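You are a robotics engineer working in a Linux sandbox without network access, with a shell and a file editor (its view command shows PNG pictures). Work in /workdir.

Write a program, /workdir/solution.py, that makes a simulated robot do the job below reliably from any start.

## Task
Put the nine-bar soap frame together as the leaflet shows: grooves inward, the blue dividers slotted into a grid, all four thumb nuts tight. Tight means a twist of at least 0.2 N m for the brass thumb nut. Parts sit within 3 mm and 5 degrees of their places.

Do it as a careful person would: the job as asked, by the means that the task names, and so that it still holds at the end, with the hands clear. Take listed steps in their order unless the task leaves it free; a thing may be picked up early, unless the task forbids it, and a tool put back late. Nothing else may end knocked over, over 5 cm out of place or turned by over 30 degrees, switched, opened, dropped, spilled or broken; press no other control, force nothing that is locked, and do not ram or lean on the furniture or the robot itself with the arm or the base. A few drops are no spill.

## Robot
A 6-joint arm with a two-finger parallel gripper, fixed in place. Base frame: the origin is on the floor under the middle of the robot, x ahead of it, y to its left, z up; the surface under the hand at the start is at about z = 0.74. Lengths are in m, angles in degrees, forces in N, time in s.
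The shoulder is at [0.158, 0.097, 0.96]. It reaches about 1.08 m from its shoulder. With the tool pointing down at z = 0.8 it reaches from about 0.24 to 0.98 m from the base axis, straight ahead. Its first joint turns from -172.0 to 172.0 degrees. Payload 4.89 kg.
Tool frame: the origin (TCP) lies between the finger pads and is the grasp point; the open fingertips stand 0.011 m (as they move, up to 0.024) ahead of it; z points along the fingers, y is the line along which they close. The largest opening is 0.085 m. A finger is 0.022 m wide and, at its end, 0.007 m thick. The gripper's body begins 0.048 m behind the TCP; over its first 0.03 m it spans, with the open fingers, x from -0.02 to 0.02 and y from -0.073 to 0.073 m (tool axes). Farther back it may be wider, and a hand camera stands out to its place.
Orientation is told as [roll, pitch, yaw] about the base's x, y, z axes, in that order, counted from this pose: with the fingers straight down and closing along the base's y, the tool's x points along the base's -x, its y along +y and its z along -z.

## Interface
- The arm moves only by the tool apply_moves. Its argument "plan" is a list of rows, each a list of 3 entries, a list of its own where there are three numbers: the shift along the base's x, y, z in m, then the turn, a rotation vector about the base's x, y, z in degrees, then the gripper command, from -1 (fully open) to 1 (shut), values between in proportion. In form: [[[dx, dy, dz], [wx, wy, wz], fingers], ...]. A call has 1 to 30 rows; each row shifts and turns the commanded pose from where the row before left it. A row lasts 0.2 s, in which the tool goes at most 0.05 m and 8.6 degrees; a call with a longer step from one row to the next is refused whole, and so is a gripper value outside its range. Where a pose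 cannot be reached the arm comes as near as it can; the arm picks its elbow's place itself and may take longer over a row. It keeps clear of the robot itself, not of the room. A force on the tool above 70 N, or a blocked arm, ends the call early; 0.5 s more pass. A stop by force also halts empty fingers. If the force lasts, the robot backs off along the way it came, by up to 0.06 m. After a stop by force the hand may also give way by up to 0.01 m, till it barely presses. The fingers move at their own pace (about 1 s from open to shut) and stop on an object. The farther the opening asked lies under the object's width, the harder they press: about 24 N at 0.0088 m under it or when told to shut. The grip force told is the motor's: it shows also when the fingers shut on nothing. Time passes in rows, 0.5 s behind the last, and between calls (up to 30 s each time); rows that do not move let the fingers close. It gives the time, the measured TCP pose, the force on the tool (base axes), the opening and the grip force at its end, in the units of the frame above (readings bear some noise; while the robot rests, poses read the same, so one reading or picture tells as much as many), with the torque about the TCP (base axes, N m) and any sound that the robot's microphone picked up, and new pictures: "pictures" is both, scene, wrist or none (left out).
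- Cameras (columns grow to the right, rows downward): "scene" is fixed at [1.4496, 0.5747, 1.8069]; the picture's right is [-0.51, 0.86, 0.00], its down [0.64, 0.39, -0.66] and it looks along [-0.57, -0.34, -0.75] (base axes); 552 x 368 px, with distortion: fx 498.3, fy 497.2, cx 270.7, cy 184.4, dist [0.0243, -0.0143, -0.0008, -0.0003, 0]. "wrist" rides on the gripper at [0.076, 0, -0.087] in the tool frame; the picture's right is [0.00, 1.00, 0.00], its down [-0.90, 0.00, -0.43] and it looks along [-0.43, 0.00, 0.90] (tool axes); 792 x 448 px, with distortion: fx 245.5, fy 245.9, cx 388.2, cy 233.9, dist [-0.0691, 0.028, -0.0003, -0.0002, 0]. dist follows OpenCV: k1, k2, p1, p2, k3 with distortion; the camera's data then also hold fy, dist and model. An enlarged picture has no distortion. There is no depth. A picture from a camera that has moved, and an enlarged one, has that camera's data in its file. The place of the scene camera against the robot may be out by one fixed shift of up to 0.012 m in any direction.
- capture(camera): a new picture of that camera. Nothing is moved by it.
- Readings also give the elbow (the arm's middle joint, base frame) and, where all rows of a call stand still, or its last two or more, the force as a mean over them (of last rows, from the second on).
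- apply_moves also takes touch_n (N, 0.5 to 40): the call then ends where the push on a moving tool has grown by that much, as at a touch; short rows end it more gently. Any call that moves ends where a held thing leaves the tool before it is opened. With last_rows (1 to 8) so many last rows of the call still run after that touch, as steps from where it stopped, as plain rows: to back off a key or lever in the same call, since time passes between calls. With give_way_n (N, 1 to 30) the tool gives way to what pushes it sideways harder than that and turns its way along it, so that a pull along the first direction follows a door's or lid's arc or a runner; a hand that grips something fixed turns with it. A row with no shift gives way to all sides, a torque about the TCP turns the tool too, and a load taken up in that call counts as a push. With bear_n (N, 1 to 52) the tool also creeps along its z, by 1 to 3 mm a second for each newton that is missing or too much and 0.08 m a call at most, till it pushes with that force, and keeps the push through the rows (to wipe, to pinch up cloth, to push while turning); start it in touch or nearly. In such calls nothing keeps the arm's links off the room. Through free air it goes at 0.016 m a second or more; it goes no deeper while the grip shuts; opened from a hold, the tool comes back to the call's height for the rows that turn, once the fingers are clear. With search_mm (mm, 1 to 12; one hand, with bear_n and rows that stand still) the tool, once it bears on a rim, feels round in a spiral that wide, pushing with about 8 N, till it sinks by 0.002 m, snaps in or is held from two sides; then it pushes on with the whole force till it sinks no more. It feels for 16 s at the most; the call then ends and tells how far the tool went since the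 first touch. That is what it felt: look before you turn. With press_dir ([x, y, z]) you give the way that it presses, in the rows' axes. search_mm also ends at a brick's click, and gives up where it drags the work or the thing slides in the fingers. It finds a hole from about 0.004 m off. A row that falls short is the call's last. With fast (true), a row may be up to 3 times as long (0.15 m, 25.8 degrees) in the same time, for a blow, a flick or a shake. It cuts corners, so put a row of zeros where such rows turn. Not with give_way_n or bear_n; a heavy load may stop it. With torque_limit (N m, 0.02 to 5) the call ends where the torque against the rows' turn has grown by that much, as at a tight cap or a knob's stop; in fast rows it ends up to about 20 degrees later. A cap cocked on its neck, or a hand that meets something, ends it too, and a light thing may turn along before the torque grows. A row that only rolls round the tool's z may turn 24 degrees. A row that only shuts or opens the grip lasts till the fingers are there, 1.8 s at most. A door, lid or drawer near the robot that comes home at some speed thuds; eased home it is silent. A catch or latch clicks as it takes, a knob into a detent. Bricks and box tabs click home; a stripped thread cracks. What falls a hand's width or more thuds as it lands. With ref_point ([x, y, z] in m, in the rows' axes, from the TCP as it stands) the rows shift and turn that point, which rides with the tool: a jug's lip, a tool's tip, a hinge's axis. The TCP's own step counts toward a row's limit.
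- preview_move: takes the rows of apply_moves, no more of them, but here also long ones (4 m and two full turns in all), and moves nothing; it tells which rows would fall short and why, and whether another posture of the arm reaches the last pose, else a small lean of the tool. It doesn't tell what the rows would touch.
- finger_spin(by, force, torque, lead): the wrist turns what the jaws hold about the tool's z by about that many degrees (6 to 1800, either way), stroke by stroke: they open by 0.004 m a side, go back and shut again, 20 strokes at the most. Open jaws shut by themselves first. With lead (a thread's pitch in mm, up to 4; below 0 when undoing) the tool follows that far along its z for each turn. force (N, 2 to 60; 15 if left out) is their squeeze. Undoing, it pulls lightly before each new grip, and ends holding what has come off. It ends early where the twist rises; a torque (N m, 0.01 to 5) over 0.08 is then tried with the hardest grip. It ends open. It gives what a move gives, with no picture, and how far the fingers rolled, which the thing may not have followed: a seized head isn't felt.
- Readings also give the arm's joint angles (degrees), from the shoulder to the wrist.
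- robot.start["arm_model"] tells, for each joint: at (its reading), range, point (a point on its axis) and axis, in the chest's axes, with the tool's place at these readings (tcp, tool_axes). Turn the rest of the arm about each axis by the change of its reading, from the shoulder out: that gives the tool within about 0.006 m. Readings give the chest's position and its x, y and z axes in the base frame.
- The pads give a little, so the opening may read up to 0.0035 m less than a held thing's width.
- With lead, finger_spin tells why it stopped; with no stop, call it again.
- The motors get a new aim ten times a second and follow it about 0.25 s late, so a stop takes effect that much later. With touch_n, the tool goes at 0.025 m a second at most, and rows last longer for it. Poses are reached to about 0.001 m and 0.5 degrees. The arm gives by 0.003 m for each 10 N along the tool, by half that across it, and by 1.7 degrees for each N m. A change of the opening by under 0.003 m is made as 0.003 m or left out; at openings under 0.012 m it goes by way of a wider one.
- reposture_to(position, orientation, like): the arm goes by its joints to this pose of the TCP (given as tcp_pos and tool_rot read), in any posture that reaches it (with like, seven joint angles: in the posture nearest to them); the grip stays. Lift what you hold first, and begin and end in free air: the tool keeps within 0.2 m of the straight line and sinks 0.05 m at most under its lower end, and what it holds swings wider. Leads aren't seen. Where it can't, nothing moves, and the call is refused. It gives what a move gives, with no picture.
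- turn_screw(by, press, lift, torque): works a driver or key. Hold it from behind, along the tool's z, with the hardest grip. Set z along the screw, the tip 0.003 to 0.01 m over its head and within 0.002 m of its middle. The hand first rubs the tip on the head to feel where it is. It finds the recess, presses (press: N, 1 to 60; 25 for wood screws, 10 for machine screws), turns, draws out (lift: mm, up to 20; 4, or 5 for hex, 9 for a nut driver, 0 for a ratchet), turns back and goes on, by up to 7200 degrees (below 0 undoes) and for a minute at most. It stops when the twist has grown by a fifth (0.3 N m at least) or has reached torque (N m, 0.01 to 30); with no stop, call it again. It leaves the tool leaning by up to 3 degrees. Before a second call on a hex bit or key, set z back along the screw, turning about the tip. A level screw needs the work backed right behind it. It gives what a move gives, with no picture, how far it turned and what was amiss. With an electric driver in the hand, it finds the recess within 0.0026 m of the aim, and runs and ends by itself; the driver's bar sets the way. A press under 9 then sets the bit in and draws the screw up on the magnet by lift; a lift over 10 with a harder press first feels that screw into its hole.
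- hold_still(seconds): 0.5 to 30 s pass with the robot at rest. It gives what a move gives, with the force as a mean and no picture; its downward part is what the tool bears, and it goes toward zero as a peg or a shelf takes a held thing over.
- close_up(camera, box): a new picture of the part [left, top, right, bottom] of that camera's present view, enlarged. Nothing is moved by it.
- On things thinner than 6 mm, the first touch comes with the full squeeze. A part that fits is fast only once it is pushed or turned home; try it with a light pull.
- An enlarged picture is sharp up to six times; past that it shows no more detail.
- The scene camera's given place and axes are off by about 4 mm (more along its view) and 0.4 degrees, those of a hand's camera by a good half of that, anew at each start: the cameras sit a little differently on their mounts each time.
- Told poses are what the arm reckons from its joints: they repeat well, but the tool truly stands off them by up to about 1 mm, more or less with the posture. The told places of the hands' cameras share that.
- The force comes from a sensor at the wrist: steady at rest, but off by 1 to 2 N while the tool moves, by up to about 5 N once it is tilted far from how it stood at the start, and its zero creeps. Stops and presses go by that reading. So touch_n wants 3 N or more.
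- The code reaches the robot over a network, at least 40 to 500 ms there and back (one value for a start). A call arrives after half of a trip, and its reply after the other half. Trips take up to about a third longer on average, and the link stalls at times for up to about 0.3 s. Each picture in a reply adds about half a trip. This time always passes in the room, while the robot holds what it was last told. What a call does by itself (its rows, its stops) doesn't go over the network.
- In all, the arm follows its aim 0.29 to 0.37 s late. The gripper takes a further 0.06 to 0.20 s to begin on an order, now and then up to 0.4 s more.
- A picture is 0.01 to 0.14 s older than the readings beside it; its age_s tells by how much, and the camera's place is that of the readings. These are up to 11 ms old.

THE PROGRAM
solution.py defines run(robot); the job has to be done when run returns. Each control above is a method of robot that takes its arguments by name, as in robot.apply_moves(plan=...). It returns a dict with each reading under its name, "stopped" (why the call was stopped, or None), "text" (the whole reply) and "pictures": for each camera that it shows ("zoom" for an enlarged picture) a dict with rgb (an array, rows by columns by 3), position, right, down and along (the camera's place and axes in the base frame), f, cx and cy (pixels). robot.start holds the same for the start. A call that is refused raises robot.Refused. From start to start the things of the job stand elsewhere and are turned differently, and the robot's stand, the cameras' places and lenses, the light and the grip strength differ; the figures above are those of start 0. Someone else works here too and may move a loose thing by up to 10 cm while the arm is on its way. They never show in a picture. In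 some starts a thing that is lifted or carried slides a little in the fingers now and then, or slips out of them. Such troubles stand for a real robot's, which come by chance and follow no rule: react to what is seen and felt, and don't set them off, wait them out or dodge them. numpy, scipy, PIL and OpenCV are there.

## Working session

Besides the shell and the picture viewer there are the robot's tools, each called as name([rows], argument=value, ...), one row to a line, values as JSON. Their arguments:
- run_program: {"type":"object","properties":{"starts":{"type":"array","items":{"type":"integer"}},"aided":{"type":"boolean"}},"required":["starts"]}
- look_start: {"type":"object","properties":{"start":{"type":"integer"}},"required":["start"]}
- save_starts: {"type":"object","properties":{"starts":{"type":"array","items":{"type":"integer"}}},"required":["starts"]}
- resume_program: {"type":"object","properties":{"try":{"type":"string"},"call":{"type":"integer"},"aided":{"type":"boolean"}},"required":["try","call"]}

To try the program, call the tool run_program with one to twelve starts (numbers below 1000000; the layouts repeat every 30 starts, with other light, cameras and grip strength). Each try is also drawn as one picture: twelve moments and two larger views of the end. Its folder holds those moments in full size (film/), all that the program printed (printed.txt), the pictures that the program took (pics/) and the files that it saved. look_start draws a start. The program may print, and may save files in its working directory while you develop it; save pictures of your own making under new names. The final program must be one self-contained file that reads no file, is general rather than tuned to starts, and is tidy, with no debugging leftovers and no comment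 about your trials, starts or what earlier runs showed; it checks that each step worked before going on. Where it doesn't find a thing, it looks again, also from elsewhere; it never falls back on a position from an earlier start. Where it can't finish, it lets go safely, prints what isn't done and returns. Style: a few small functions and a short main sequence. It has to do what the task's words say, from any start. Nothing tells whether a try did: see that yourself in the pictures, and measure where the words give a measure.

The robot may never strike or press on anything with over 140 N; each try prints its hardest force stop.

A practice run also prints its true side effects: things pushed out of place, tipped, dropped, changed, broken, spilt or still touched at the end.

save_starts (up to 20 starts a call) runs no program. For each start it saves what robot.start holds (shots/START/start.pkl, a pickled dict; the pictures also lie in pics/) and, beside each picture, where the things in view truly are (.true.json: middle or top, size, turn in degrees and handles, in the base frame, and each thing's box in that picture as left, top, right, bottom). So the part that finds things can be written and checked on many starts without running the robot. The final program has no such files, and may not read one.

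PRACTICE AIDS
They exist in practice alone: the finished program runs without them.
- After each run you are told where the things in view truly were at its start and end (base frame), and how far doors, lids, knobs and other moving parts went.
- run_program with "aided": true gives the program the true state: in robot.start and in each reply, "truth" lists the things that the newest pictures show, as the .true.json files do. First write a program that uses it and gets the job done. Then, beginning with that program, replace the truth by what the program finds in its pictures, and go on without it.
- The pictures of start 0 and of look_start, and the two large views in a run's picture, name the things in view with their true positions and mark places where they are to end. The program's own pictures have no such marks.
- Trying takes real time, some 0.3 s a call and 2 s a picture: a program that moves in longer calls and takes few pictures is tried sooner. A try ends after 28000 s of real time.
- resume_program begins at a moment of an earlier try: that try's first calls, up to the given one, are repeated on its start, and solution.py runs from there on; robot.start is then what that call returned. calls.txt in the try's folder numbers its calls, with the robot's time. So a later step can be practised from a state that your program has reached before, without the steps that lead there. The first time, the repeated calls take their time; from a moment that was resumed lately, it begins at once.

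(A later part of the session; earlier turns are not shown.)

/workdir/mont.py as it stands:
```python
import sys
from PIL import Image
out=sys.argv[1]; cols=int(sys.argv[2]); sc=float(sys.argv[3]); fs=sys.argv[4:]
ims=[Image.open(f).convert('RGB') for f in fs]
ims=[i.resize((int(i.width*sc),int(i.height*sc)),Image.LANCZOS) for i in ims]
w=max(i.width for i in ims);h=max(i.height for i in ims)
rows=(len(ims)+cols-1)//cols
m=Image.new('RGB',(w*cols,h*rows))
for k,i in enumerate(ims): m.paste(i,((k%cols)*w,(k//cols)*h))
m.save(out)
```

View /workdir/pics/m.png

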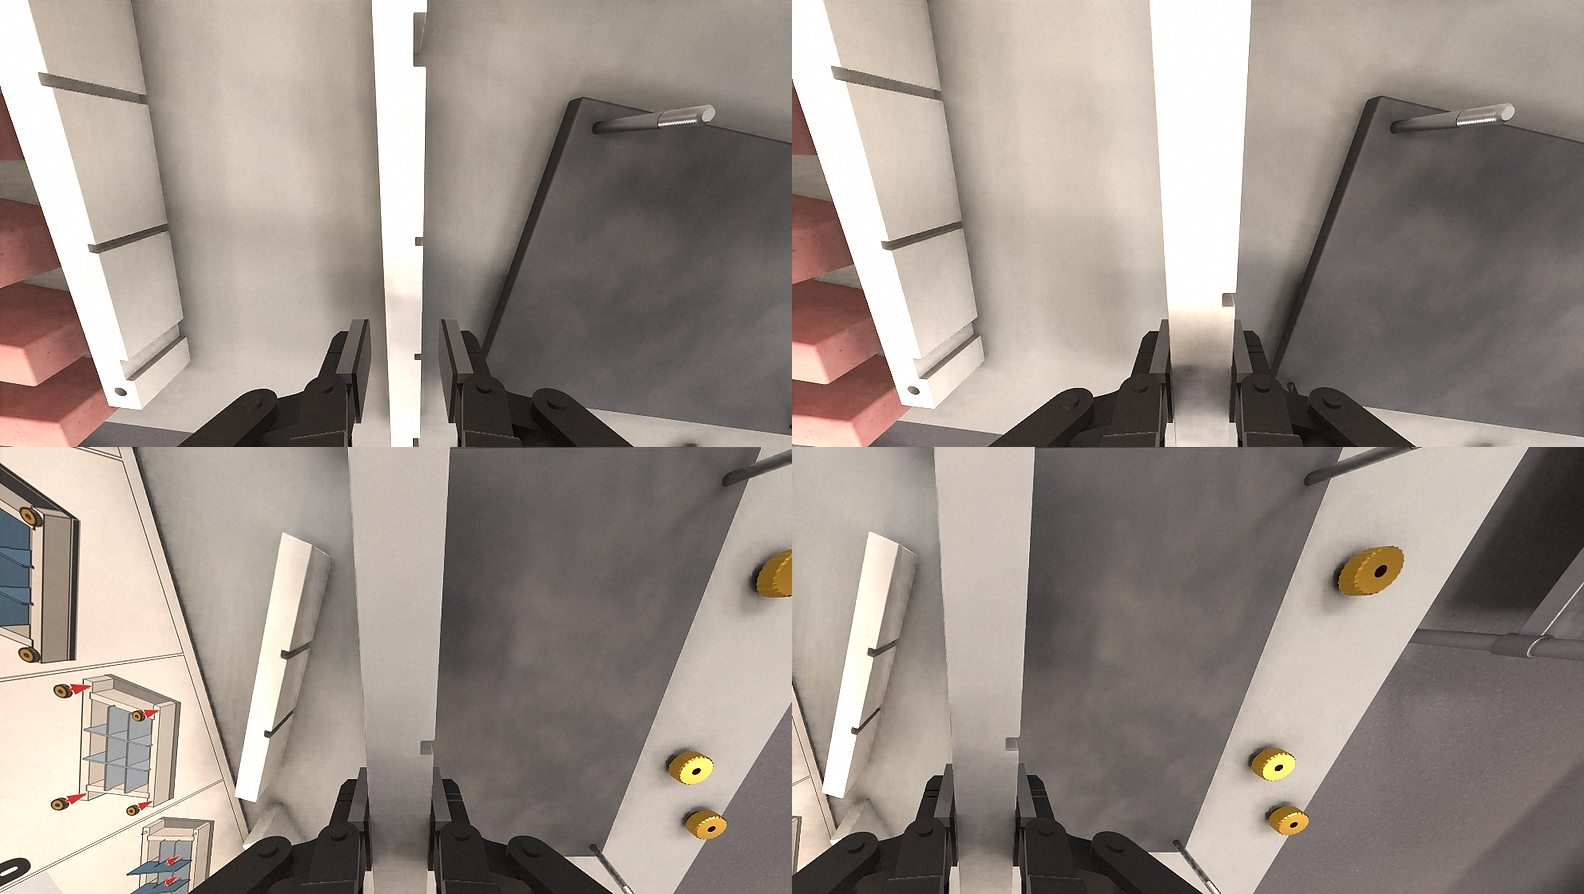

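```bash
cd /workdir; cat > lg.sh <<'E'
#!/bin/bash
# lg.sh run [from-call] [to-call] [width] : compact log
f=$(ls -d /workdir/runs/$1/ | head -1)log.txt
awk -v a=${2:-0} -v b=${3:-99999} '{n=substr($1,2)+0; if(n>=a&&n<=b)print}' $f | grep -v -E "search|^\[[0-9]+\]     |lifted|soap" | sed -E 's/ +/ /g; s/\[ /[/g; s/ \]/]/g' | awk '{k=$0; sub(/^\[[0-9]+\]/,"",k); if(k!=p)print; p=k}' | cut -c1-${4:-170}
E
for s in 1 6 9; do echo == $s; n=$(grep -m1 TROUBLE runs/023_start$s/log.txt | sed -E 's/^\[([0-9]+)\].*/\1/'); a=$(grep "approach long" runs/023_start$s/log.txt | sed -n 2p | sed -E 's/^\[([0-9]+)\].*/\1/'); ./lg.sh 023_start$s $a $((n+6)) | tail -32; done
```

```text
== 1
[40] approach long wall (180, -45, 44, -6) room 6 cost 60 0.9 [1129.7 44.6 790.] yaw 98.56 [0.49 0.22 0.06]
[42] settle 1 [0.4 -0.09 0.34 0.06 -0.05 0.07]
[44] closed None 0.031 24.8 [-4.6, 0.1, 11.1] [0.08, -0.1, -0.09]
[45] TRUE new long wall [1.134, 0.045, 0.76] 98.0 tilt 64 [0.74, 0.78]
[46] TRUE new long wall [1.138, 0.046, 0.75] 99.0 tilt 90 [0.74, 0.76]
[46] TROUBLE the fingers did not get hold of the long wall
[52] frame 0.68 [0.49 0.37 0.28 0. 0.01 0.]
== 6
[52] approach long wall (180, 0, 20, 0) room 38 cost 20 0.99 [1053.8 29.2 790.] yaw 87.04 [1.06 0.68 0.02]
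[53] settle 0 [0.33 -0.15 -0.18 0. -0.07 -0.09]
[55] TRUE held long wall top [-1. -0. -6.] tilt 19 tool [20.1, -0.1, -92.9] z [0.74, 0.794]
[55] closed None 0.0196 45.1 [0.1, 0.0, 3.1] [0.02, 0.08, 0.0]
[56] STOP stopped in row 9: the held thing left the tool; the commanded pose is now the measured one [1.0285, 0.0303, 0.8437] 0.0
[56] TRUE new long wall [1.108, 0.026, 0.75] 86.0 tilt 90 [0.74, 0.76]
[56] TROUBLE the long wall is no longer in the hand
[62] frame 0.86 [-0.07 0.25 0.8 0. 0.01 0.02]
== 9
[42] approach long wall (180, 45, -36, 0) room 10 cost 46 0.63 [1104.4 -189.1 790.] yaw -85.53 [1.78 1.08 0.11]
[43] settle 0 [-0.59 0.13 -0.1 0.2 0.02 0.2]
[45] TRUE held long wall top [46. 0. -0.] tilt 37 tool [-36.4, -0.3, 94.2] z [0.74, 0.792]
[45] closed None 0.0199 37.8 [0.9, -1.2, 4.9] [0.11, -0.08, 0.05]
[46] TRUE held long wall top [46. 0. -1.] tilt 36 tool [-36.0, 0.0, 94.3] z [0.788, 0.841]
[47] grip 1.0 [1.03 0.26 2.04 0.01 -0.3 0.17] now [45.38 -0.26 -0.57] width 19.9
[48] TRUE held long wall top [46. -0. -0.] tilt 21 tool [-21.0, -0.6, -12.0] z [0.859, 0.914]
[49] TRUE held long wall top [45. -0. 4.] tilt 26 tool [-20.5, -9.8, -73.8] z [0.745, 0.871]
[50] TRUE held long wall top [45. 0. 3.] tilt 26 tool [-20.8, -9.9, -73.8] z [0.745, 0.871]
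[50] descend 0.4 of 30.0 stopped in row 5: [-1.4, 3.5, 4.4] [-0.32, -0.31, 0.06] [-0.25 1.53 -0.09 0.3 -0.09 0.04]
[51] TRUE new long wall [0.874, -0.093, 0.808] 108.0 tilt 32 [0.745, 0.871]
[52] TRUE new long wall [0.871, -0.076, 0.803] 107.0 tilt 26 [0.74, 0.867]
[53] TRUE new long wall [0.862, -0.077, 0.802] 107.0 tilt 15 [0.74, 0.864]
[54] approach long wall (0, 0, 0, 0) room 17 cost 0 0.06 [851.4 -106.2 806.] yaw -151.93 [0.67 0.95 -172.35]
[54] TROUBLE the long wall is no longer where it was seen
[60] frame 0.72 [0.13 -0.1 0.9 0.01 0.01 0.06]
```

```bash
cd /workdir; grep -E "^\[(47|48|49)\]" runs/023_start9/replies.txt | cut -c1-900; grep -E "^\[(55|56)\]" runs/023_start6/replies.txt | cut -c1-700;  ./lg.sh 023_start0 150 200 | grep -B14 -A4 "STOP" | head -40
```

```text
[47] close_up {'camera': 'wrist', 'box': [306, 0, 512, 346]} 0 cpu 40 1.25 times; it has an f, cx and cy of its own
[48] apply_moves {} 30 cpu 40 time_s: 127.6 | tcp_pos: [0.9504, -0.1377, 0.9098] | tool_rot: [-21.0, -0.6, -12.0] | ft_force: [-0.6, 0.7, -1.0] | wrist_torque: [-0.01, -0.22, 0.03] | grip_width: 0.0199 | gripper_force: 37.7 | joint angles: [-11.8, 76.4, 0.0, 2.6, 79.4, 111.0, 0.2] | elbow: [0.4658, -0.0779, 1.06] | out of reach, approached as far as the arm can: row 18 (row 18: joint 3 at its end (1 is at the shoulder); short by 0.002 m and 4.0 degrees) | joints allow a turn about the tool's z of: [170.0, -170.0] | chest position: [-0.0, -0.0001, 0.96] | chest axes: [[1.0, 0.0, 0.0], [0.0, 1.0, 0.0], [0.0, 0.0, 1.0]]
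[49] apply_moves {} 14 cpu 40 time_s: 131.2 | tcp_pos: [0.8902, -0.1298, 0.842] | tool_rot: [-20.5, -9.8, -73.8] | ft_force: [-3.8, 4.5, 40.3] | mean force: [-3.69, 4.77, 38.86] | wrist_torque: [-0.15, 0.2, -0.05] | grip_width: 0.0195 | gripper_force: 37.6 | joint angles: [-12.9, 72.6, 0.0, 17.3, 76.0, 108.0, 64.8] | elbow: [0.457, -0.0841, 1.0872] | joints allow a turn about the tool's z of: [110.0, -240.0] | chest position: [-0.0011, 0.0004, 0.9598] | chest axes: [[1.0, 0.0, 0.0012], [0.0, 1.0, -0.0003], [-0.0012, 0.0003, 1.0]]
[55] apply_moves {} 1 cpu 45 time_s: 161.5 | tcp_pos: [1.0506, 0.0293, 0.7849] | tool_rot: [20.1, -0.1, -92.9] | ft_force: [0.1, 0.0, 3.1] | mean force: [-0.02, 0.02, 2.25] | wrist_torque: [0.02, 0.08, 0.0] | grip_width: 0.0196 | gripper_force: 45.1 | joint angles: [-6.3, 79.2, 0.0, 20.0, 119.2, 88.9, 86.7] | elbow: [0.476, -0.0392, 1.0399] | joints allow a turn about the tool's z of: [80.0, -260.0] | chest position: [0.0, -0.0002, 0.9601] | chest axes: [[1.0, 0.0, 0.0001], [0.0, 1.0, 0.0], [-0.0001, 0.0, 1.0]]
[56] apply_moves {} 10 cpu 45 time_s: 164.1 | tcp_pos: [1.0285, 0.0303, 0.8437] | tool_rot: [20.1, -0.1, -92.9] | ft_force: [1.1, -0.2, -0.4] | wrist_torque: [0.02, 0.15, 0.01] | grip_width: 0.0 | gripper_force: 33.9 | joint angles: [-6.4, 69.1, 0.0, 31.9, 121.0, 88.9, 86.6] | elbow: [0.4549, -0.038, 1.1111] | joints allow a turn about the tool's z of: [80.0, -260.0] | chest position: [0.0001, -0.0002, 0.9601] | chest axes: [[1.0, 0.0, 0.0], [0.0, 1.0, 0.0], [0.0, 0.0, 1.0]] | stopped in row 9: the held thing left the tool; the commanded pose is now the measured one
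[151] settle 2 [-0.02 0.04 0.2 0. 0.1 0.03]
[153] TRUE held long divider strip top [-15. -0. -8.] tilt 0 tool [0.1, 0.1, 85.9] z [0.748, 0.812]
[153] closed None 0.0027 18.9 [0.1, 0.5, 0.0] [-0.07, 0.02, 0.01]
[154] TRUE held long divider strip top [-15. -1. -8.] tilt 0 tool [0.3, 0.4, 85.9] z [0.812, 0.878]
[155] TRUE held long divider strip top [-15. -1. -8.] tilt 0 tool [0.3, 0.4, 85.9] z [0.812, 0.877]
[155] grip 1.0 [-0.52 -0.11 -0.81 0.01 0. -0.01] now [-14.51 -0.11 -7.51] width 2.7
[156] STOP stopped in row 6: the held thing left the tool; the commanded pose is now the measured one [0.5227, 0.0626, 0.91] 0.0
[156] SOUND ['heard: thud']
[156] TRUE new long divider strip [0.52, 0.074, 0.755] -94.0 tilt 117 [0.739, 0.771]
[156] TROUBLE the arm was stopped on its way: stopped in row 6: the held thing left the tool; the commanded pose is now the measured one
[162] frame 0.77 [0.74 -0.44 0.71 0. 0.01 0.08]
```

```bash
cd /workdir; grep -n -E "STOP|SOUND|TROUBLE" runs/023_start{0,2,3,10,16,18}/log.txt | sed -E 's/runs.023_//; s/.log.txt:[0-9]+:/ /' | cut -c1-200 | awk '{k=$0; sub(/\[[0-9]+\]/,"",k); if(k!=p)print; p=k}'
```

```text
start0 [156] STOP stopped in row 6: the held thing left the tool; the commanded pose is now the measured one [0.5227, 0.0626, 0.91] 0.0
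start0 [156] SOUND ['heard: thud']
start0 [156] TROUBLE the arm was stopped on its way: stopped in row 6: the held thing left the tool; the commanded pose is now the measured one
start0 [216] TROUBLE no long divider is to be seen within reach
start2 [43] TROUBLE the frame is no longer where it was seen
start2 [266] TROUBLE a thumb nut does not get tight
start2 [274] TROUBLE the thumb nut is no longer where it was seen
start2 [327] TROUBLE a thumb nut does not get tight
start2 [482] STOP stopped in row 4: the force on the tool passed its limit at 71 N (the readings are from after the stop); the commanded pose is now the measured one [0.8585, 0.131, 0.8417] 0.0
start2 [509] STOP stopped in row 4: the force on the tool passed its limit at 72 N (the readings are from after the stop); the commanded pose is now the measured one [0.8584, 0.1308, 0.8418] 0.0
start2 [536] STOP stopped in row 4: the force on the tool passed its limit at 72 N (the readings are from after the stop); the commanded pose is now the measured one [0.8587, 0.1308, 0.842] 0.0
start2 [540] TROUBLE a thumb nut does not get tight
start2 [598] STOP stopped in row 4: the force on the tool passed its limit at 70 N (the readings are from after the stop); the commanded pose is now the measured one [0.858, 0.1309, 0.842] 0.0
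start2 [625] STOP stopped in row 4: the force on the tool passed its limit at 72 N (the readings are from after the stop); the commanded pose is now the measured one [0.858, 0.1309, 0.8419] 0.0
start2 [651] STOP stopped in row 4: the force on the tool passed its limit at 70 N (the readings are from after the stop); the commanded pose is now the measured one [0.8571, 0.1309, 0.8418] 0.0
start2 [657] TROUBLE a thumb nut does not get tight
start3 [24] TROUBLE the frame is no longer where it was seen
start3 [133] STOP stopped in row 7: the held thing left the tool; the commanded pose is now the measured one [0.7966, -0.0582, 0.9097] 0.0
start3 [133] SOUND ['heard: thud']
start3 [133] TROUBLE the arm was stopped on its way: stopped in row 7: the held thing left the tool; the commanded pose is now the measured one
start3 [178] TROUBLE a end wall does not sit in its place
start10 [309] TROUBLE the fingers did not get hold of the thumb nut
start16 [339] TROUBLE a thumb nut does not get tight
start18 [67] TROUBLE the frame is not to be seen
start18 [199] TROUBLE the short divider is no longer where it was seen
```

```bash
cd /workdir; ls runs/023_start0/ runs/023_start0/film | head -40; cat > pic_at.py <<'E'
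import sys,glob
def pic_at(run,n):
    calls=[int(l.split()[0]) for l in open(f'/workdir/runs/{run}/calls.txt') if 'close_up' in l]
    fs=sorted(glob.glob(f'/workdir/runs/{run}/pics/*zoom.png'))
    k=min(i for i,c in enumerate(calls) if c>=n); return fs[k]
if __name__=='__main__':
    print(' '.join(pic_at('023_start'+a.split(':')[0] if '_' not in a else a.split(':')[0],int(a.split(':')[1])) for a in sys.argv[1:]))
E
python3 mont.py pics/m.png 2 1 $(python3 pic_at.py 0:157 0:160 3:134 3:137 6:57 6:60)
```

```text
runs/023_start0/:
calls.txt
film
film.png
log.txt
pics
printed.txt
replies.txt
solution.py

runs/023_start0/film:
00_0s.png
01_65s.png
02_103s.png
03_134s.png
04_196s.png
05_279s.png
06_392s.png
07_564s.png
08_799s.png
09_952s.png
10_1117s.png
11_1304s.png
```

View /workdir/pics/m.png

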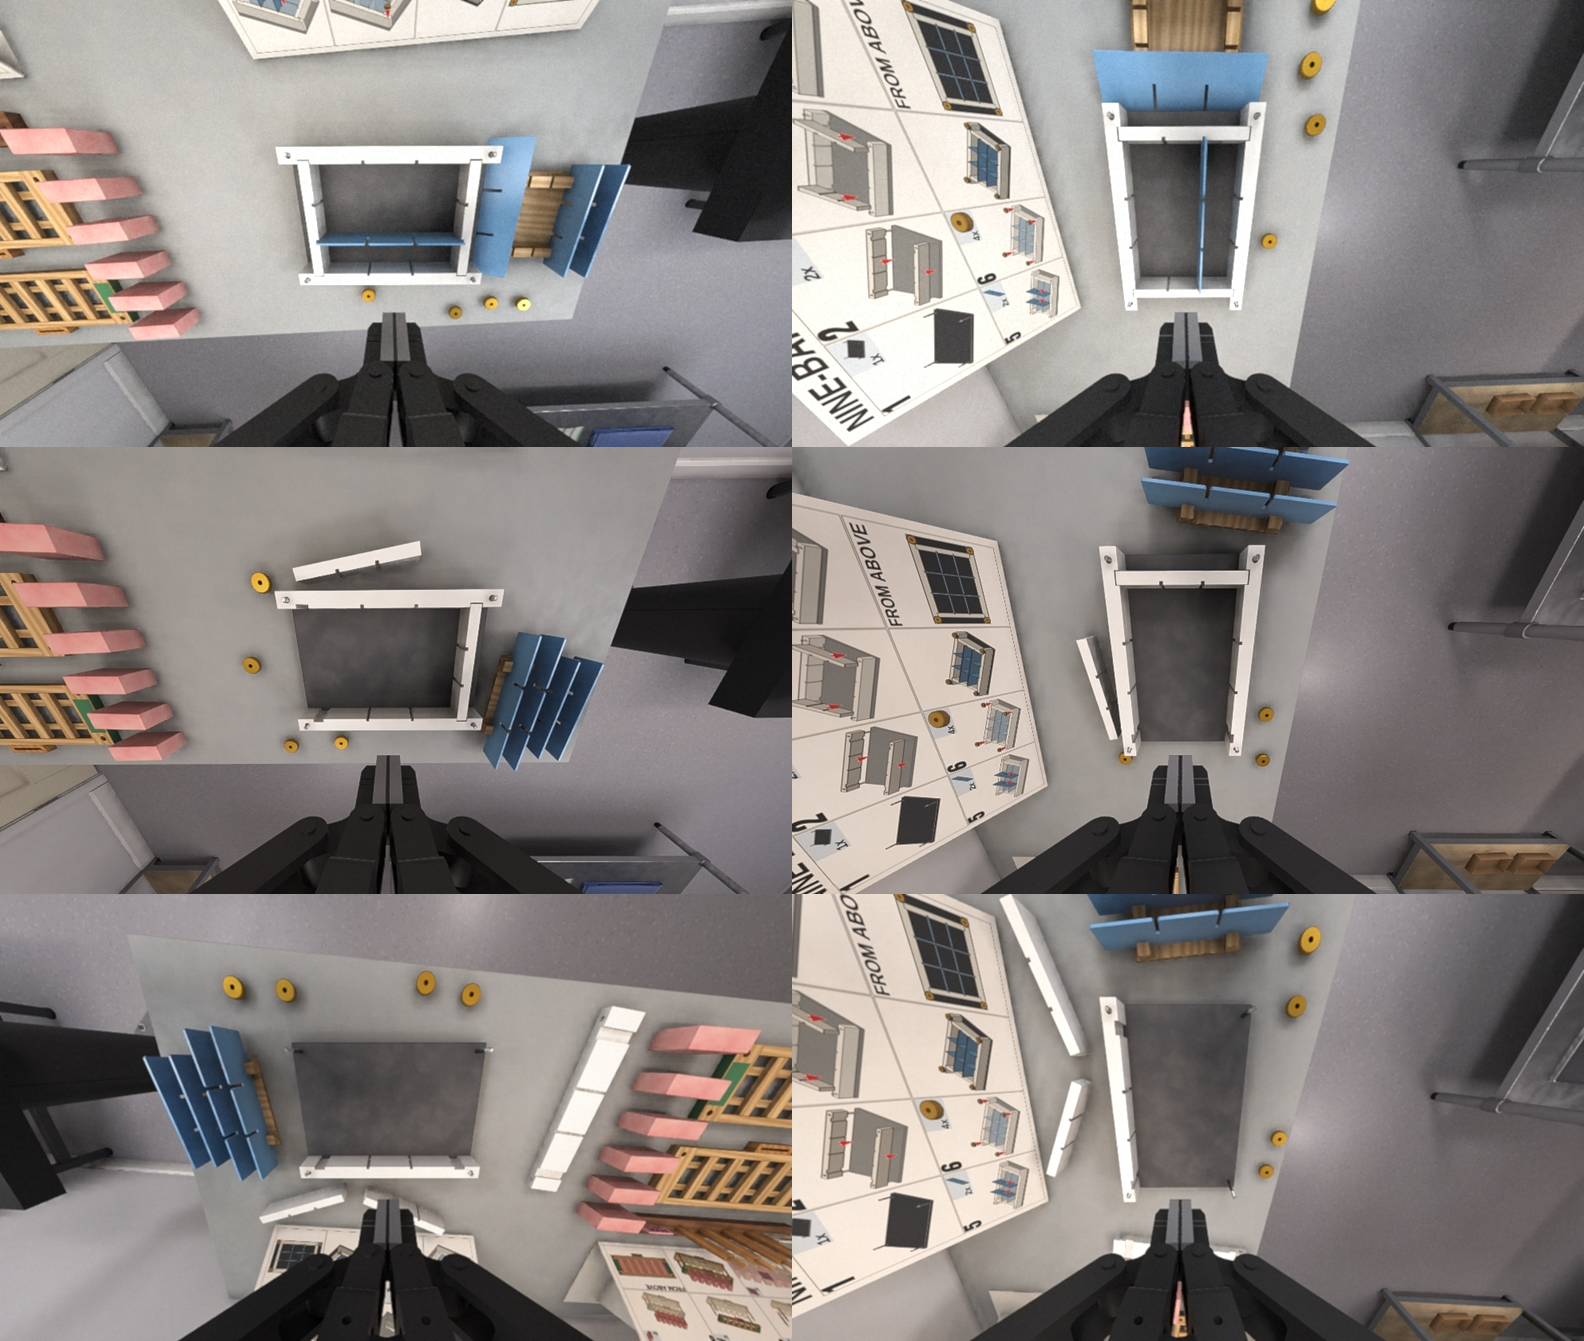

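```bash
cd /workdir; echo == 3; ./lg.sh 023_start3 139 180 | grep -v "TRUE held" | head -40; echo == 18;  ./lg.sh 023_start18 60 72 | head; ./lg.sh 023_start18 195 210; grep "search short" runs/023_start18/log.txt | head -4 | cut -c1-200
```

```text
== 3
[139] frame 0.77 [-0.04 0.66 0.66 0. 0. 0.02]
[141] approach end wall (0, -15, 16, 0) room 7 cost 22 0.99 [781.3 -83.6 790.] yaw 9.46 [0.44 -0.43 0.08]
[143] settle 1 [-0.25 0.07 -0.06 -0. 0.18 0.11]
[145] closed None 0.0147 25.3 [-0.5, -0.1, 3.7] [-0.09, 0.08, 0.02]
[147] grip 1.0 [-0.03 0.31 -2.06 -0.02 3.44 -0.23] now [-15.31 0.31 -2.35] width 14.7
[149] grip 1.0 [-0.04 -0.05 0.29 -0.02 -0.42 -0.07] now [-15.29 0.26 -2.63] width 14.7
[150] frame 0.79 [0.07 -0.14 -0.26 0.02 0. -0.01]
[154] settle 3 [-0.08 0.08 -0.21 0.03 -0.05 0.04]
[155] descend 11.0 of 11.0 None [-0.5, -0.2, -0.4] [-0.01, -0.05, 0.03] [0.66 0.1 10.98 -0. 0. 0.]
[156] grip 1.0 [0.08 0. 1.46 0. -1.52 0.03] now [-15.44 0.26 -4.09] width 14.7
[159] grip 1.0 [0.01 -0. -0.83 -0.02 0.89 0.02] now [-15.42 0.26 -3.26] width 14.7
[160] frame 0.96 [-0.16 0.09 -0.19 0.01 -0. 0.01]
[163] settle 2 [-0.16 0.01 0.54 0.05 -0.08 0.03]
[164] descend 10.3 of 11.0 None [-0.8, 0.0, 0.6] [0.01, -0.07, 0.02] [0.21 -0.2 10.3 -0. -0.1 -0.]
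[165] grip 1.0 [0.03 0.01 1.14 0. -1.15 0.] now [-15.5 0.27 -4.39] width 14.7
[166] descend 24.2 of 39.7 stopped in row 13: [-0.7, 3.2, -1.2] [0.0, -0.1, 0.0] [-0.59 0.4 24.25 -0.1 -0.1 -0.1]
[167] descend 1.9 of 22.5 stopped in row 6: [-1.7, 3.9, 2.2] [0.12, -0.14, -0.02] [0.28 0.1 1.89 0.1 -0.1 0.1]
[168] press [0.8524, 0.0337, 0.8195] [-3.1, 0.9, 9.3] None
[169] TRUE new end wall [0.853, 0.049, 0.805] 90.0 tilt 18 [0.756, 0.855]
[174] frame 0.55 [0.14 -0.41 0.54 0.01 0. -0.02]
[174] check long wall 0.87 [0.12 -0.24 -0.34 -0.68 0.01 0.04] [-0.33 -0.36]
[174] check long wall 0.53 [-0.04 -0.39 0.56 0.46 0.03 0.22] [0.63 0.5]
[174] check end wall 0.81 [-0.04 0.96 0.51 1.22 0.29 -0.08] [0.93 0.09]
[174] check end wall 0.07 [-0.22 0.2 -1.19 -0.1 -0.24 1.11] [-1.54 -0.84]
[176] descend 43.9 of 60.0 stopped in row 29: [-0.7, -0.2, 1.8] [0.0, -0.03, 0.02] [-0.18 0.12 43.9 -0. -0. -0.]
[178] descend 5.4 of 60.0 stopped in row 9: [-0.2, -0.2, 2.0] [0.0, -0.03, 0.02] [-0.1 -0.2 5.4 -0. 0. 0.]
[178] pressed end wall [5.67 44.55]
[178] TROUBLE a end wall does not sit in its place
== 18
[60] TRUE held long wall top [0. 1. -10.] tilt 0 tool [0.0, 0.0, 174.4] z [0.761, 0.811]
[60] descend 50.7 of 51.1 None [0.3, -0.4, -3.0] [0.02, 0.04, 0.03] [-0. 0. 50.7 0. 0. 0.1]
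[61] TRUE held long wall top [1. 1. -10.] tilt 0 tool [0.0, 0.1, 174.5] z [0.756, 0.806]
[61] descend 5.0 of 7.4 stopped in row 10: [0.7, -0.8, -1.9] [0.1, -0.01, 0.03] [-0.2 0.02 5. 0. 0.1 -0.1]
[62] TRUE new long wall [0.428, 0.694, 0.781] 174.0 tilt 0 [0.756, 0.806]
[67] frame 0.28 [-0.35 0.09 0.86 -0. 0.01 0.22]
[67] frame 0.02 [0.18 -0.63 -0.05 0. -0. -0.31]
[67] frame 0.02 [0.28 -0.02 0.19 0. 0. -0.73]
[67] frame 0.01 [1.33 0.48 -0.06 -0. -0. 0.1]
[67] frame 0.02 [-1.18 0.01 -0.03 0. 0. -0.68]
[197] descend 50.8 of 60.0 None [-2.1, 0.8, 18.5] [-0.06, 0.1, -0.01] [-1.84 -0.45 50.8 0.1 -0.5 0.]
[197] pressed long divider [-1.82 -1.53]
[199] approach short divider (0, 0, 0, -6) room 119 cost 4 0.0 [713.3 651.9 812.] yaw 88.55 [-0. 0.31 -0.61]
[199] TROUBLE the short divider is no longer where it was seen
[205] frame 0.79 [-0.43 -0.27 0.47 0. 0. -0.06]
[207] approach short divider (0, 0, 0, 0) room 10 cost 1 0.96 [677.9 650.3 812.] yaw 89.51 [-2.1 1.03 0.26]
[208] settle 0 [0.37 0.03 0.1 -0.1 0. 0.01]
[210] TRUE held short divider strip top [1. -0. -8.] tilt 0 tool [0.1, 0.0, 89.5] z [0.748, 0.812]
[210] TRUE new divider holder [0.661, 0.649, 0.752] 0.0 tilt 0 [0.74, 0.764]
[210] closed None 0.0027 29.8 [0.6, 0.4, 0.0] [-0.08, 0.05, 0.03]
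[14] search short divider [(1.39, '[679.2 652.4 812. ] yaw 88.71'), (1.33, '[713.4 652.  812. ] yaw 88.77'), (0.53, '[563.9 147.5 812. ] yaw -0.69')]
[73] search short divider [(1.33, '[713.2 651.8 812. ] yaw 88.99'), (1.24, '[678.8 652.2 812. ] yaw 89.03'), (0.91, '[613. 662. 812.] yaw 89.22')]
[79] search short divider [(1.3, '[647.2 677.1 812. ] yaw 88.71'), (1.19, '[678.2 649.8 812. ] yaw 88.80')]
[85] search short divider [(0.78, '[319.9 168.6 812. ] yaw -0.69'), (0.76, '[ -0.8 294.8 812. ] yaw 74.51')]
```

```bash
cd /workdir; ./lg.sh 023_start3 145 169 | grep "TRUE held" | awk 'NR%2==1' | cut -c1-110; echo; ./lg.sh 023_start3 90 133 | grep -v "TRUE held" | cut -c1-150| head -24;  echo == 10; ./lg.sh 023_start10 303 312; echo == 16; ./lg.sh 023_start16 300 345 | grep -v "TRUE held" | cut -c1-150
```

```text
[145] TRUE held end wall top [-15. -0. -6.] tilt 16 tool [16.0, 0.2, 9.4] z [0.74, 0.792]
[148] TRUE held end wall top [-15. -0. -6.] tilt 4 tool [-0.2, -3.3, 90.1] z [0.82, 0.88]
[151] TRUE held end wall top [-15. -0. -6.] tilt 3 tool [0.0, -2.9, 90.1] z [0.81, 0.868]
[153] TRUE held end wall top [-15. -1. -6.] tilt 3 tool [0.0, -2.9, 90.1] z [0.81, 0.868]
[155] TRUE held end wall top [-15. -0. -5.] tilt 3 tool [0.0, -2.9, 90.1] z [0.799, 0.858]
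[157] TRUE held end wall top [-15. -0. -5.] tilt 3 tool [0.0, -2.9, 90.1] z [0.892, 0.951]
[160] TRUE held end wall top [-15. -0. -6.] tilt 1 tool [0.2, -1.3, 90.1] z [0.821, 0.875]
[162] TRUE held end wall top [-15. -0. -6.] tilt 2 tool [0.2, -2.1, 90.1] z [0.81, 0.866]
[164] TRUE held end wall top [-15. -0. -5.] tilt 3 tool [0.0, -2.4, 90.1] z [0.799, 0.856]
[166] TRUE held end wall top [-14. -1. -10.] tilt 18 tool [0.1, -2.5, 90.2] z [0.759, 0.856]
[168] TRUE held end wall top [-14. -1. -10.] tilt 18 tool [-0.2, -2.7, 90.1] z [0.756, 0.855]

[90] grip 1.0 [0.02 -0.02 0.06 -0. 0.03 -0.06] now [-0.02 0.2 -9.17] width 19.9
[91] frame 1.0 [-0.3 0.23 -0.1 -0. -0. -0.01]
[92] settle 0 [0.19 0.09 0.29 -0.08 -0. -0.02]
[93] descend 11.2 of 11.0 None [-0.2, -0.1, -1.8] [0.0, -0.01, 0.02] [-0.06 0.28 11.2 0. -0. -0.]
[94] grip 1.0 [-0.01 0.05 -0.02 -0. -0.01 -0.05] now [-0.03 0.16 -9.15] width 19.9
[95] descend 50.9 of 50.8 None [-0.7, 0.0, -1.6] [0.0, -0.06, 0.01] [-0.22 -0.69 50.9 0. -0. -0.]
[96] descend 5.1 of 6.9 None [-0.1, 0.4, 2.6] [-0.09, 0.11, 0.02] [0.02 0.29 5.1 0.1 0.1 0.]
[97] TRUE new long wall [0.741, 0.135, 0.781] 180.0 tilt 0 [0.756, 0.806]
[102] frame 0.66 [0.02 -0.06 0.06 0. 0.04 -0.04]
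[102] check long wall 0.75 [0.32 0.11 0.31 -0.44 0.04 0.03] [0.42 0.21]
[102] check long wall 0.74 [-0.25 0.17 0.42 0.2 0.03 -0.07] [0.49 0.35]
[104] approach end wall (0, 0, 0, 0) room 48 cost 0 1.0 [514. -100.3 790.] yaw 3.84 [0.09 -0.85 0.02]
[107] settle 2 [-0.61 0.22 -0.3 0. -0.1 0.14]
[109] closed None 0.0147 26.4 [-0.3, -0.8, 1.4] [0.07, -0.02, 0.03]
[111] grip 0.95 [0.12 0.29 -0.1 0. -0.94 -0.12] now [0.07 0.29 -9.9] width 14.7
[113] grip 0.98 [0.33 0.05 -1.13 -0.01 1.74 0.06] now [-0.28 0.35 -8.77] width 14.7
[114] frame 0.65 [-0.06 -0.44 -0.5 -0.01 0.01 -0.01]
[117] settle 2 [0.11 0.06 0.53 -0.09 0. 0.04]
[118] descend 10.3 of 11.0 None [-0.5, 0.2, -0.1] [-0.04, -0.06, 0.03] [0.16 -0.02 10.3 0. 0. 0.]
[119] grip 0.98 [-0.04 -0.01 -0.08 -0.01 0.16 -0.02] now [-0.24 0.33 -8.69] width 14.7
[120] descend 40.1 of 39.7 None [-0.6, -0.2, -0.4] [0.01, -0.06, 0.01] [0.63 0.03 40.1 0. 0. 0.]
[121] descend 5.1 of 6.6 None [-0.5, 0.1, 3.6] [0.22, -0.01, 0.04] [-0.52 0.39 5.11 -0. 0.6 -0.1]
[122] TRUE new end wall [0.628, 0.047, 0.781] -90.0 tilt 0 [0.756, 0.806]
[125] approach end wall (0, 0, 0, 0) room 18 cost 0 1.0 [764.7 -115.7 790.] yaw -7.79 [0.82 -0.19 -0.01]
== 10
[303] approach thumb nut (0, 0, 0, 0) room 13 cost 0 0.87 [340.6 451.5 756.] yaw 0.00 [-1.39 1.08 0.]
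[305] settle 1 [-0.29 0.05 -0.1 -0. 0.1 0.1]
[306] TRUE new brass thumb nut [0.294, 0.399, 0.748] 144.0 tilt 0 [0.74, 0.756]
[307] closed None 0.0 21.4 [-0.2, -0.1, -0.2] [0.01, 0.0, 0.01]
[309] TROUBLE the fingers did not get hold of the thumb nut
== 16
[300] settle 1 [0.23 0.32 0.73 -0.1 -0.1 0.1]
[301] spin 1800 0.3 535.0 8 the twist at the wrist rose to the torque asked for [0.4627, -0.5932, 0.8345] [0.0, 0.4, 62.3] 0.0392
[302] spin 60 0.4 60.0 1 None [0.4627, -0.5935, 0.8344] [-0.4, 0.3, 2.3] 0.0392
[305] approach thumb nut (0, 0, 0, 0) room 16 cost 0 0.9 [675.2 -174.2 756.] yaw 0.00 [-1.22 0.31 0.]
[307] settle 1 [-0.07 -0.28 -0. -0.1 0.1 -0.1]
[309] closed None 0.0259 22.1 [0.1, -0.4, 0.5] [0.03, 0.02, 0.0]
[311] grip 0.83 [0.14 0.25 -0.05 -0. 0.46 0.] now [0.49 -0.25 12.15] width 25.9
[313] grip 0.5 [-0.01 0.05 0.16 -0. -0.03 0.] now [0.54 -0.27 11.99] width 25.9
[314] frame 0.98 [-0.78 0.95 0. -0. -0. -0.03]
[320] settle 5 [-0. -0.15 -0.27 0.08 -0.06 0.04]
[321] descend 10.8 of 12.5 stopped in row 12: [0.6, -0.2, 0.0] [0.06, 0.13, 0.0] [0.25 -0.07 10.8 -0. 0. 0.]
[322] TRUE new brass thumb nut [0.539, -0.287, 0.82] 66.0 tilt 0 [0.812, 0.828]
[326] settle 1 [-0.35 0.13 -0.45 -0.1 0.2 -0.12]
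[327] TRUE new brass thumb nut [0.539, -0.287, 0.817] 16.0 tilt 0 [0.809, 0.825]
[327] spin 1800 0.3 1130.0 7 None [0.539, -0.2875, 0.8382] [-0.5, 0.3, 159.9] 0.0388
[329] settle 0 [0.02 -0.11 0.85 -0.2 0.1 -0.12]
[330] TRUE new brass thumb nut [0.539, -0.287, 0.814] 39.0 tilt 0 [0.806, 0.822]
[330] spin 1800 0.3 1130.0 7 None [0.5393, -0.2873, 0.834] [0.1, 0.8, 160.5] 0.0381
[332] settle 0 [-0.16 0.01 -0.45 -0. 0.1 0.18]
[333] spin 1800 0.3 879.0 8 None [0.5389, -0.2875, 0.8347] [-0.1, -0.1, -129.6] 0.0385
[335] settle 1 [0.4 0.23 0.15 -0.1 -0.2 -0.02]
[336] spin 1800 0.3 770.0 7 None [0.5392, -0.2873, 0.8351] [-0.2, -0.6, 160.4] 0.0392
[338] settle 0 [0.18 0.21 0.45 0.2 0. 0.38]
[339] spin 1800 0.3 305.0 5 it turns too hard, or the strokes slip, at about 0.27 N m [0.5387, -0.2877, 0.8353] [-0.2, -0.5, -136.2] 0.0395
[339] TROUBLE a thumb nut does not get tight
[345] frame 0.87 [0.82 -0.4 -0.32 0. 0. 0.03]
```

```bash
cd /workdir; ./lg.sh 023_start2 235 330 | grep -v -E "TRUE held|settle" | cut -c1-150 | head -60; for s in 7 10; do echo == $s; grep spin runs/023_start$s/log.txt | cut -c1-120| head -12; done
```

```text
[239] descend 8.8 of 12.5 stopped in row 14: [0.5, -1.0, -0.2] [0.14, 0.05, 0.01] [-0.94 0. 8.76 0. 0. 0.]
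[240] TRUE new brass thumb nut [0.844, 0.138, 0.819] 92.0 tilt 90 [0.802, 0.835]
[247] TRUE new brass thumb nut [0.847, 0.134, 0.816] 73.0 tilt 24 [0.803, 0.83]
[248] TRUE new brass thumb nut [0.844, 0.134, 0.814] 72.0 tilt 4 [0.805, 0.823]
[249] TRUE new brass thumb nut [0.839, 0.134, 0.816] 72.0 tilt 16 [0.804, 0.827]
[250] TRUE new brass thumb nut [0.835, 0.136, 0.816] 72.0 tilt 23 [0.803, 0.829]
[251] TRUE new brass thumb nut [0.831, 0.137, 0.816] 72.0 tilt 30 [0.802, 0.83]
[252] TRUE new brass thumb nut [0.827, 0.139, 0.817] 72.0 tilt 39 [0.802, 0.831]
[253] TRUE new brass thumb nut [0.789, 0.198, 0.751] -60.0 tilt 38 [0.733, 0.768]
[257] spin 1800 0.3 22.0 2 it turns too hard, or the strokes slip, at about 0.07 N m [0.8592, 0.1301, 0.8417] [-0.7, 0.1, 42.5] 0.0127
[259] spin 1800 0.3 1014.0 8 None [0.86, 0.1299, 0.8378] [0.0, 0.2, -38.8] 0.0127
[261] spin 1800 0.3 263.0 4 it turns too hard, or the strokes slip, at about 0.10 N m [0.8593, 0.1301, 0.8364] [0.1, 0.2, -43.5] 0.0127
[263] spin 1800 0.3 950.0 8 None [0.8602, 0.1318, 0.8359] [-0.7, -0.2, -156.5] 0.0127
[266] spin 1800 0.3 829.0 9 it turns too hard, or the strokes slip, at about 0.10 N m [0.8591, 0.1308, 0.836] [0.0, -0.4, -56.0] 0.0127
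[266] TROUBLE a thumb nut does not get tight
[272] frame 0.75 [0.07 0.8 0.05 -0. -0. 0.46]
[273] TRUE new brass thumb nut [0.474, 0.205, 0.748] -63.0 tilt 0 [0.74, 0.756]
[274] TRUE new brass thumb nut [0.471, 0.204, 0.748] -63.0 tilt 0 [0.74, 0.756]
[274] approach thumb nut (0, 0, 0, 0) room 16 cost 0 0.0 [542.5 215.5 756.] yaw -0.00 [0. 0. -0.]
[274] TROUBLE the thumb nut is no longer where it was seen
[280] frame 0.78 [-0.12 0.01 0.11 -0. -0.01 0.01]
[282] approach thumb nut (60, 0, 0, 0) room 16 cost 0 0.8 [726.6 203.6 756.] yaw -0.00 [-0.51 0.5 -0.]
[285] closed None 0.0256 23.9 [0.3, -0.3, 0.1] [0.03, 0.07, 0.02]
[287] grip 1.0 [-0.15 -0.28 0.01 0. -0.27 0.] now [-0.1 0.28 11.99] width 25.6
[289] grip 1.0 [-0.86 0.03 1.06 -0. -1.04 -0.] now [0.75 0.31 10.92] width 25.3
[290] frame 0.93 [-0.6 0.21 0.27 -0. -0. -0.01]
[304] descend 10.6 of 12.5 stopped in row 13: [0.2, -0.5, -0.9] [0.07, 0.05, 0.01] [-0.01 0.02 10.6 0. 0. 0.]
[305] TRUE new brass thumb nut [0.596, 0.13, 0.82] 15.0 tilt 0 [0.812, 0.828]
[312] TRUE new brass thumb nut [0.596, 0.13, 0.817] -35.0 tilt 0 [0.809, 0.825]
[312] spin 1800 0.3 1130.0 7 None [0.5962, 0.13, 0.8378] [-0.5, 0.7, -154.9] 0.0391
[315] TRUE new brass thumb nut [0.596, 0.13, 0.814] -10.0 tilt 0 [0.806, 0.822]
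[315] spin 1800 0.3 1150.0 8 None [0.5962, 0.13, 0.8347] [0.1, 0.0, -116.3] 0.0384
[319] spin 1800 0.3 950.0 6 None [0.5968, 0.1304, 0.8355] [-0.2, 0.7, -153.9] 0.0388
[322] spin 1800 0.3 649.0 9 None [0.5957, 0.1307, 0.8349] [0.0, 0.0, -32.6] 0.0395
[327] spin 1800 0.3 1130.0 7 None [0.5964, 0.1304, 0.8354] [-0.1, -0.2, -153.3] 0.0395
[327] TROUBLE a thumb nut does not get tight
== 7
[251] spin 1800 0.3 1130.0 7 None [0.7047, -0.0554, 0.8383] [0.6, -0.2, -171.8] 0.0391
[254] spin 1800 0.3 1047.0 8 the twist at the wrist rose to the torque asked for [0.7045, -0.0556, 0.8342] [0.1, -0.1, -
[255] spin 60 0.4 60.0 1 None [0.7047, -0.0552, 0.8341] [0.0, 0.0, -109.5] 0.0384
[276] spin 1800 0.3 1130.0 7 None [0.6718, 0.1179, 0.8389] [0.4, -0.1, -156.6] 0.0384
[281] spin 1800 0.3 1103.0 8 None [0.6711, 0.1169, 0.8358] [0.4, 0.1, -105.7] 0.0397
[286] spin 1800 0.3 0.0 2 the twist at the wrist rose to the torque asked for [0.6714, 0.1176, 0.8364] [-0.2, -0.1, 68.7
[287] spin 60 0.4 60.0 1 None [0.6717, 0.1177, 0.8364] [-0.2, -0.1, 8.7] 0.0384
[312] spin 1800 0.3 1130.0 7 None [0.9615, -0.0063, 0.8379] [0.6, -0.6, -163.2] 0.0391
[315] spin 1800 0.3 1047.0 9 the twist at the wrist rose to the torque asked for [0.9618, -0.0067, 0.8341] [-0.2, -0.1, 
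[316] spin 60 0.4 60.0 1 None [0.9615, -0.0067, 0.834] [-0.1, -0.2, -99.4] 0.0384
[342] spin 1800 0.3 1130.0 7 None [0.9282, 0.1668, 0.8384] [0.4, -0.7, -152.3] 0.0391
[345] spin 1800 0.3 1103.0 9 None [0.9285, 0.167, 0.8333] [-0.7, -0.3, -24.8] 0.0384
== 10
[239] spin 1800 0.3 1130.0 7 None [0.6804, 0.1347, 0.8375] [0.5, 0.7, -154.6] 0.0383
[243] spin 1800 0.3 1047.0 8 the twist at the wrist rose to the torque asked for [0.6803, 0.1345, 0.8342] [0.4, -0.8, -4
[244] spin 60 0.4 60.0 1 None [0.6803, 0.1345, 0.834] [0.9, -0.1, -107.4] 0.0383
[268] spin 1800 0.3 1130.0 7 None [0.6258, 0.4456, 0.8386] [0.5, -0.3, -126.8] 0.0383
[271] spin 1800 0.3 1048.0 8 the twist at the wrist rose to the torque asked for [0.6256, 0.4453, 0.8355] [0.2, 0.6, -21
[272] spin 60 0.4 60.0 1 None [0.6258, 0.4456, 0.8355] [-0.3, 0.5, -81.4] 0.0383
[296] spin 1800 0.3 1130.0 7 None [0.8072, 0.2564, 0.8382] [0.1, 0.3, -145.4] 0.0389
[299] spin 1800 0.3 1048.0 8 the twist at the wrist rose to the torque asked for [0.808, 0.2561, 0.8353] [0.5, 0.1, -18.
[300] spin 60 0.4 60.0 1 None [0.8075, 0.2559, 0.8352] [0.2, 0.4, -78.6] 0.0383
[333] spin 1800 0.3 1130.0 7 None [0.4989, 0.3235, 0.84] [0.9, -0.2, -132.7] 0.0383
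[337] spin 1800 0.3 1048.0 8 the twist at the wrist rose to the torque asked for [0.4992, 0.3228, 0.8352] [0.3, -0.6, -2
[338] spin 60 0.4 60.0 1 None [0.4987, 0.3227, 0.8351] [1.0, -0.1, -83.6] 0.0383
```

```bash
cd /workdir; ./lg.sh 023_start2 226 240 | cut -c1-150; grep -E "finger_spin" runs/023_start2/replies.txt | sed -n '6,10p' | sed -E 's/joint angles.*chest axes: [^|]*//; s/cpu [0-9]+//' | cut -c1-520; for s in 0 1 2 3 6 7 9 10 16 18; do echo -n "$s: "; grep "closed None" runs/023_start$s/log.txt | awk '{printf "%s ", $5}'; echo; done; python3 mont.py pics/m.png 2 1 $(python3 pic_at.py 2:226 2:229 2:231 2:232)
```

```text
[226] TRUE held brass thumb nut top [0. -0. 12.] tilt 1 tool [0.0, 0.0, 89.9] z [0.804, 0.821]
[227] grip 1.0 [-1.51 -0.52 -1.79 -0. 1.92 -0.] now [-1.25 0.52 14.29] width 26.0
[228] TRUE held brass thumb nut top [0. -0. 12.] tilt 2 tool [0.3, 1.9, 0.0] z [0.834, 0.851]
[229] grip 0.73 [1.5 -0.09 -2.14 0. -1.02 -0.] now [-2.81 0.43 16.38] width 26.0
[230] TRUE held brass thumb nut top [0. -0. 12.] tilt 2 tool [0.3, 1.9, 0.0] z [0.834, 0.851]
[230] frame 0.93 [-0.12 0.44 0.04 -0.02 0. -0.02]
[231] TRUE held brass thumb nut top [-0. -0. 13.] tilt 3 tool [0.1, 3.1, 0.0] z [0.826, 0.844]
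[232] TRUE held brass thumb nut top [1. 0. 13.] tilt 3 tool [-0.1, 2.8, 0.0] z [0.827, 0.844]
[233] TRUE held brass thumb nut top [0. 0. 13.] tilt 3 tool [0.0, 3.3, 0.0] z [0.826, 0.844]
[234] TRUE held brass thumb nut top [0. 0. 12.] tilt 3 tool [0.0, 2.9, 0.0] z [0.827, 0.844]
[235] TRUE held brass thumb nut top [-0. 0. 13.] tilt 3 tool [0.0, 2.9, 0.0] z [0.826, 0.844]
[236] TRUE held brass thumb nut top [0. 0. 12.] tilt 3 tool [0.0, 2.9, 0.0] z [0.826, 0.844]
[237] TRUE held brass thumb nut top [0. 0. 13.] tilt 3 tool [0.0, 2.9, 0.0] z [0.827, 0.844]
[238] TRUE held brass thumb nut top [0. 1. 13.] tilt 3 tool [0.0, 2.9, 0.0] z [0.826, 0.844]
[238] settle 7 [0.05 -0.14 0.05 0. -0.04 -0.08]
[239] TRUE held brass thumb nut top [-0. 1. 13.] tilt 3 tool [0.0, 2.9, 0.0] z [0.817, 0.835]
[239] descend 8.8 of 12.5 stopped in row 14: [0.5, -1.0, -0.2] [0.14, 0.05, 0.01] [-0.94 0. 8.76 0. 0. 0.]
[240] TRUE new brass thumb nut [0.844, 0.138, 0.819] 92.0 tilt 90 [0.802, 0.835]
[312] finger_spin {'by': 1800, 'force': 15, 'torque': 0.3, 'lead': 1.0} 0  time_s: 994.6 | tcp_pos: [0.5962, 0.13, 0.8378] | tool_rot: [-0.5, 0.7, -154.9] | ft_force: [0.2, -1.0, -0.8] | mean force: [0.07, -1.14, -0.92] | wrist_torque: [0.15, 0.06, 0.01] | grip_width: 0.0391 | gripper_force: 0.1 | | fingers rolled: 1130.0 | strokes: 7
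[315] finger_spin {'by': 1800, 'force': 15, 'torque': 0.3, 'lead': 1.0} 0  time_s: 1079.2 | tcp_pos: [0.5962, 0.13, 0.8347] | tool_rot: [0.1, 0.0, -116.3] | ft_force: [0.0, -1.0, -0.7] | mean force: [0.02, -1.1, -0.78] | wrist_torque: [0.14, 0.02, 0.01] | grip_width: 0.0384 | gripper_force: 0.2 | | fingers rolled: 1150.0 | strokes: 8
[319] finger_spin {'by': 1800, 'force': 15, 'torque': 0.3, 'lead': 1.0} 0  time_s: 1149.8 | tcp_pos: [0.5968, 0.1304, 0.8355] | tool_rot: [-0.2, 0.7, -153.9] | ft_force: [0.2, -1.4, -1.1] | mean force: [0.22, -1.34, -0.94] | wrist_torque: [0.19, 0.05, 0.01] | grip_width: 0.0388 | gripper_force: 0.1 | | fingers rolled: 950.0 | strokes: 6
[322] finger_spin {'by': 1800, 'force': 15, 'torque': 0.3, 'lead': 1.0} 0  time_s: 1232.5 | tcp_pos: [0.5957, 0.1307, 0.8349] | tool_rot: [0.0, 0.0, -32.6] | ft_force: [-0.2, -1.3, -0.9] | mean force: [-0.18, -1.05, -0.73] | wrist_torque: [0.17, -0.01, 0.01] | grip_width: 0.0395 | gripper_force: 0.1 | | fingers rolled: 649.0 | strokes: 9
[327] finger_spin {'by': 1800, 'force': 15, 'torque': 0.3, 'lead': 1.0} 0  time_s: 1313.0 | tcp_pos: [0.5964, 0.1304, 0.8354] | tool_rot: [-0.1, -0.2, -153.3] | ft_force: [0.1, -1.3, -0.7] | mean force: [0.08, -1.21, -0.88] | wrist_torque: [0.17, 0.04, 0.0] | grip_width: 0.0395 | gripper_force: 0.0 | | fingers rolled: 1130.0 | strokes: 7
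0: 24.0 23.8 23.8 23.6 18.7 18.9 
1: 24.1 24.8 
2: 23.7 23.5 23.5 23.9 23.8 18.4 18.9 19.2 19.4 23.7 23.9 24.0 23.9 
3: 25.7 25.8 25.5 26.4 25.5 25.3 
6: 44.9 45.1 
7: 25.4 24.9 24.8 25.7 24.6 20.0 20.3 20.1 20.4 25.3 24.7 25.2 24.8 
9: 37.1 37.8 
10: 25.8 25.8 25.3 26.1 20.4 20.9 21.3 20.9 26.1 25.5 26.1 21.4 25.9 
16: 21.6 21.6 21.5 21.9 22.0 17.6 16.4 17.4 17.1 22.1 22.3 22.1 21.9 
18: 35.1 34.7 35.1 34.8 29.4 29.7 29.8 
```

```bash
cd /workdir
./lg.sh 023_start18 186 197 | grep -v "TRUE held"; python3 mont.py pics/m.png 2 1 $(python3 pic_at.py 18:64 18:67 18:192 18:199)
```

```text
[186] TRUE new long divider strip [0.423, 0.632, 0.788] -5.0 tilt 0 [0.756, 0.82]
[191] frame 0.61 [0.56 0.09 -0.26 0.01 0. 0.03]
[191] check long wall 0.55 [0.43 0.38 0.35 -1.23 -0.09 0.02] [0.11 0.58]
[191] check long wall 0.59 [-0.12 -0.47 0.32 -1.84 0.13 -0.03] [0.65 0.]
[191] check end wall 0.64 [0.89 -1.31 -1.84 -0.4 -0.23 0.2] [-2.17 -1.51]
[191] check end wall 0.58 [-0.41 -0.83 -2.93 -1.37 -0.13 0.] [-3.12 -2.74]
[191] check long divider 0.5 [1.52 1.08 0.76 -0.26 -0.09 0.26] [0.59 0.93]
[191] check long divider 0.38 [-1.47 -0.66 0.65 -0.19 0.12 0.23] [0.88 0.42]
[194] descend 51.7 of 60.0 None [-2.6, 0.4, 17.3] [0.04, 0.0, 0.03] [-1.61 -0.07 51.7 0.2 -0.4 0.]
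[197] descend 50.8 of 60.0 None [-2.1, 0.8, 18.5] [-0.06, 0.1, -0.01] [-1.84 -0.45 50.8 0.1 -0.5 0.]
[197] pressed long divider [-1.82 -1.53]
```

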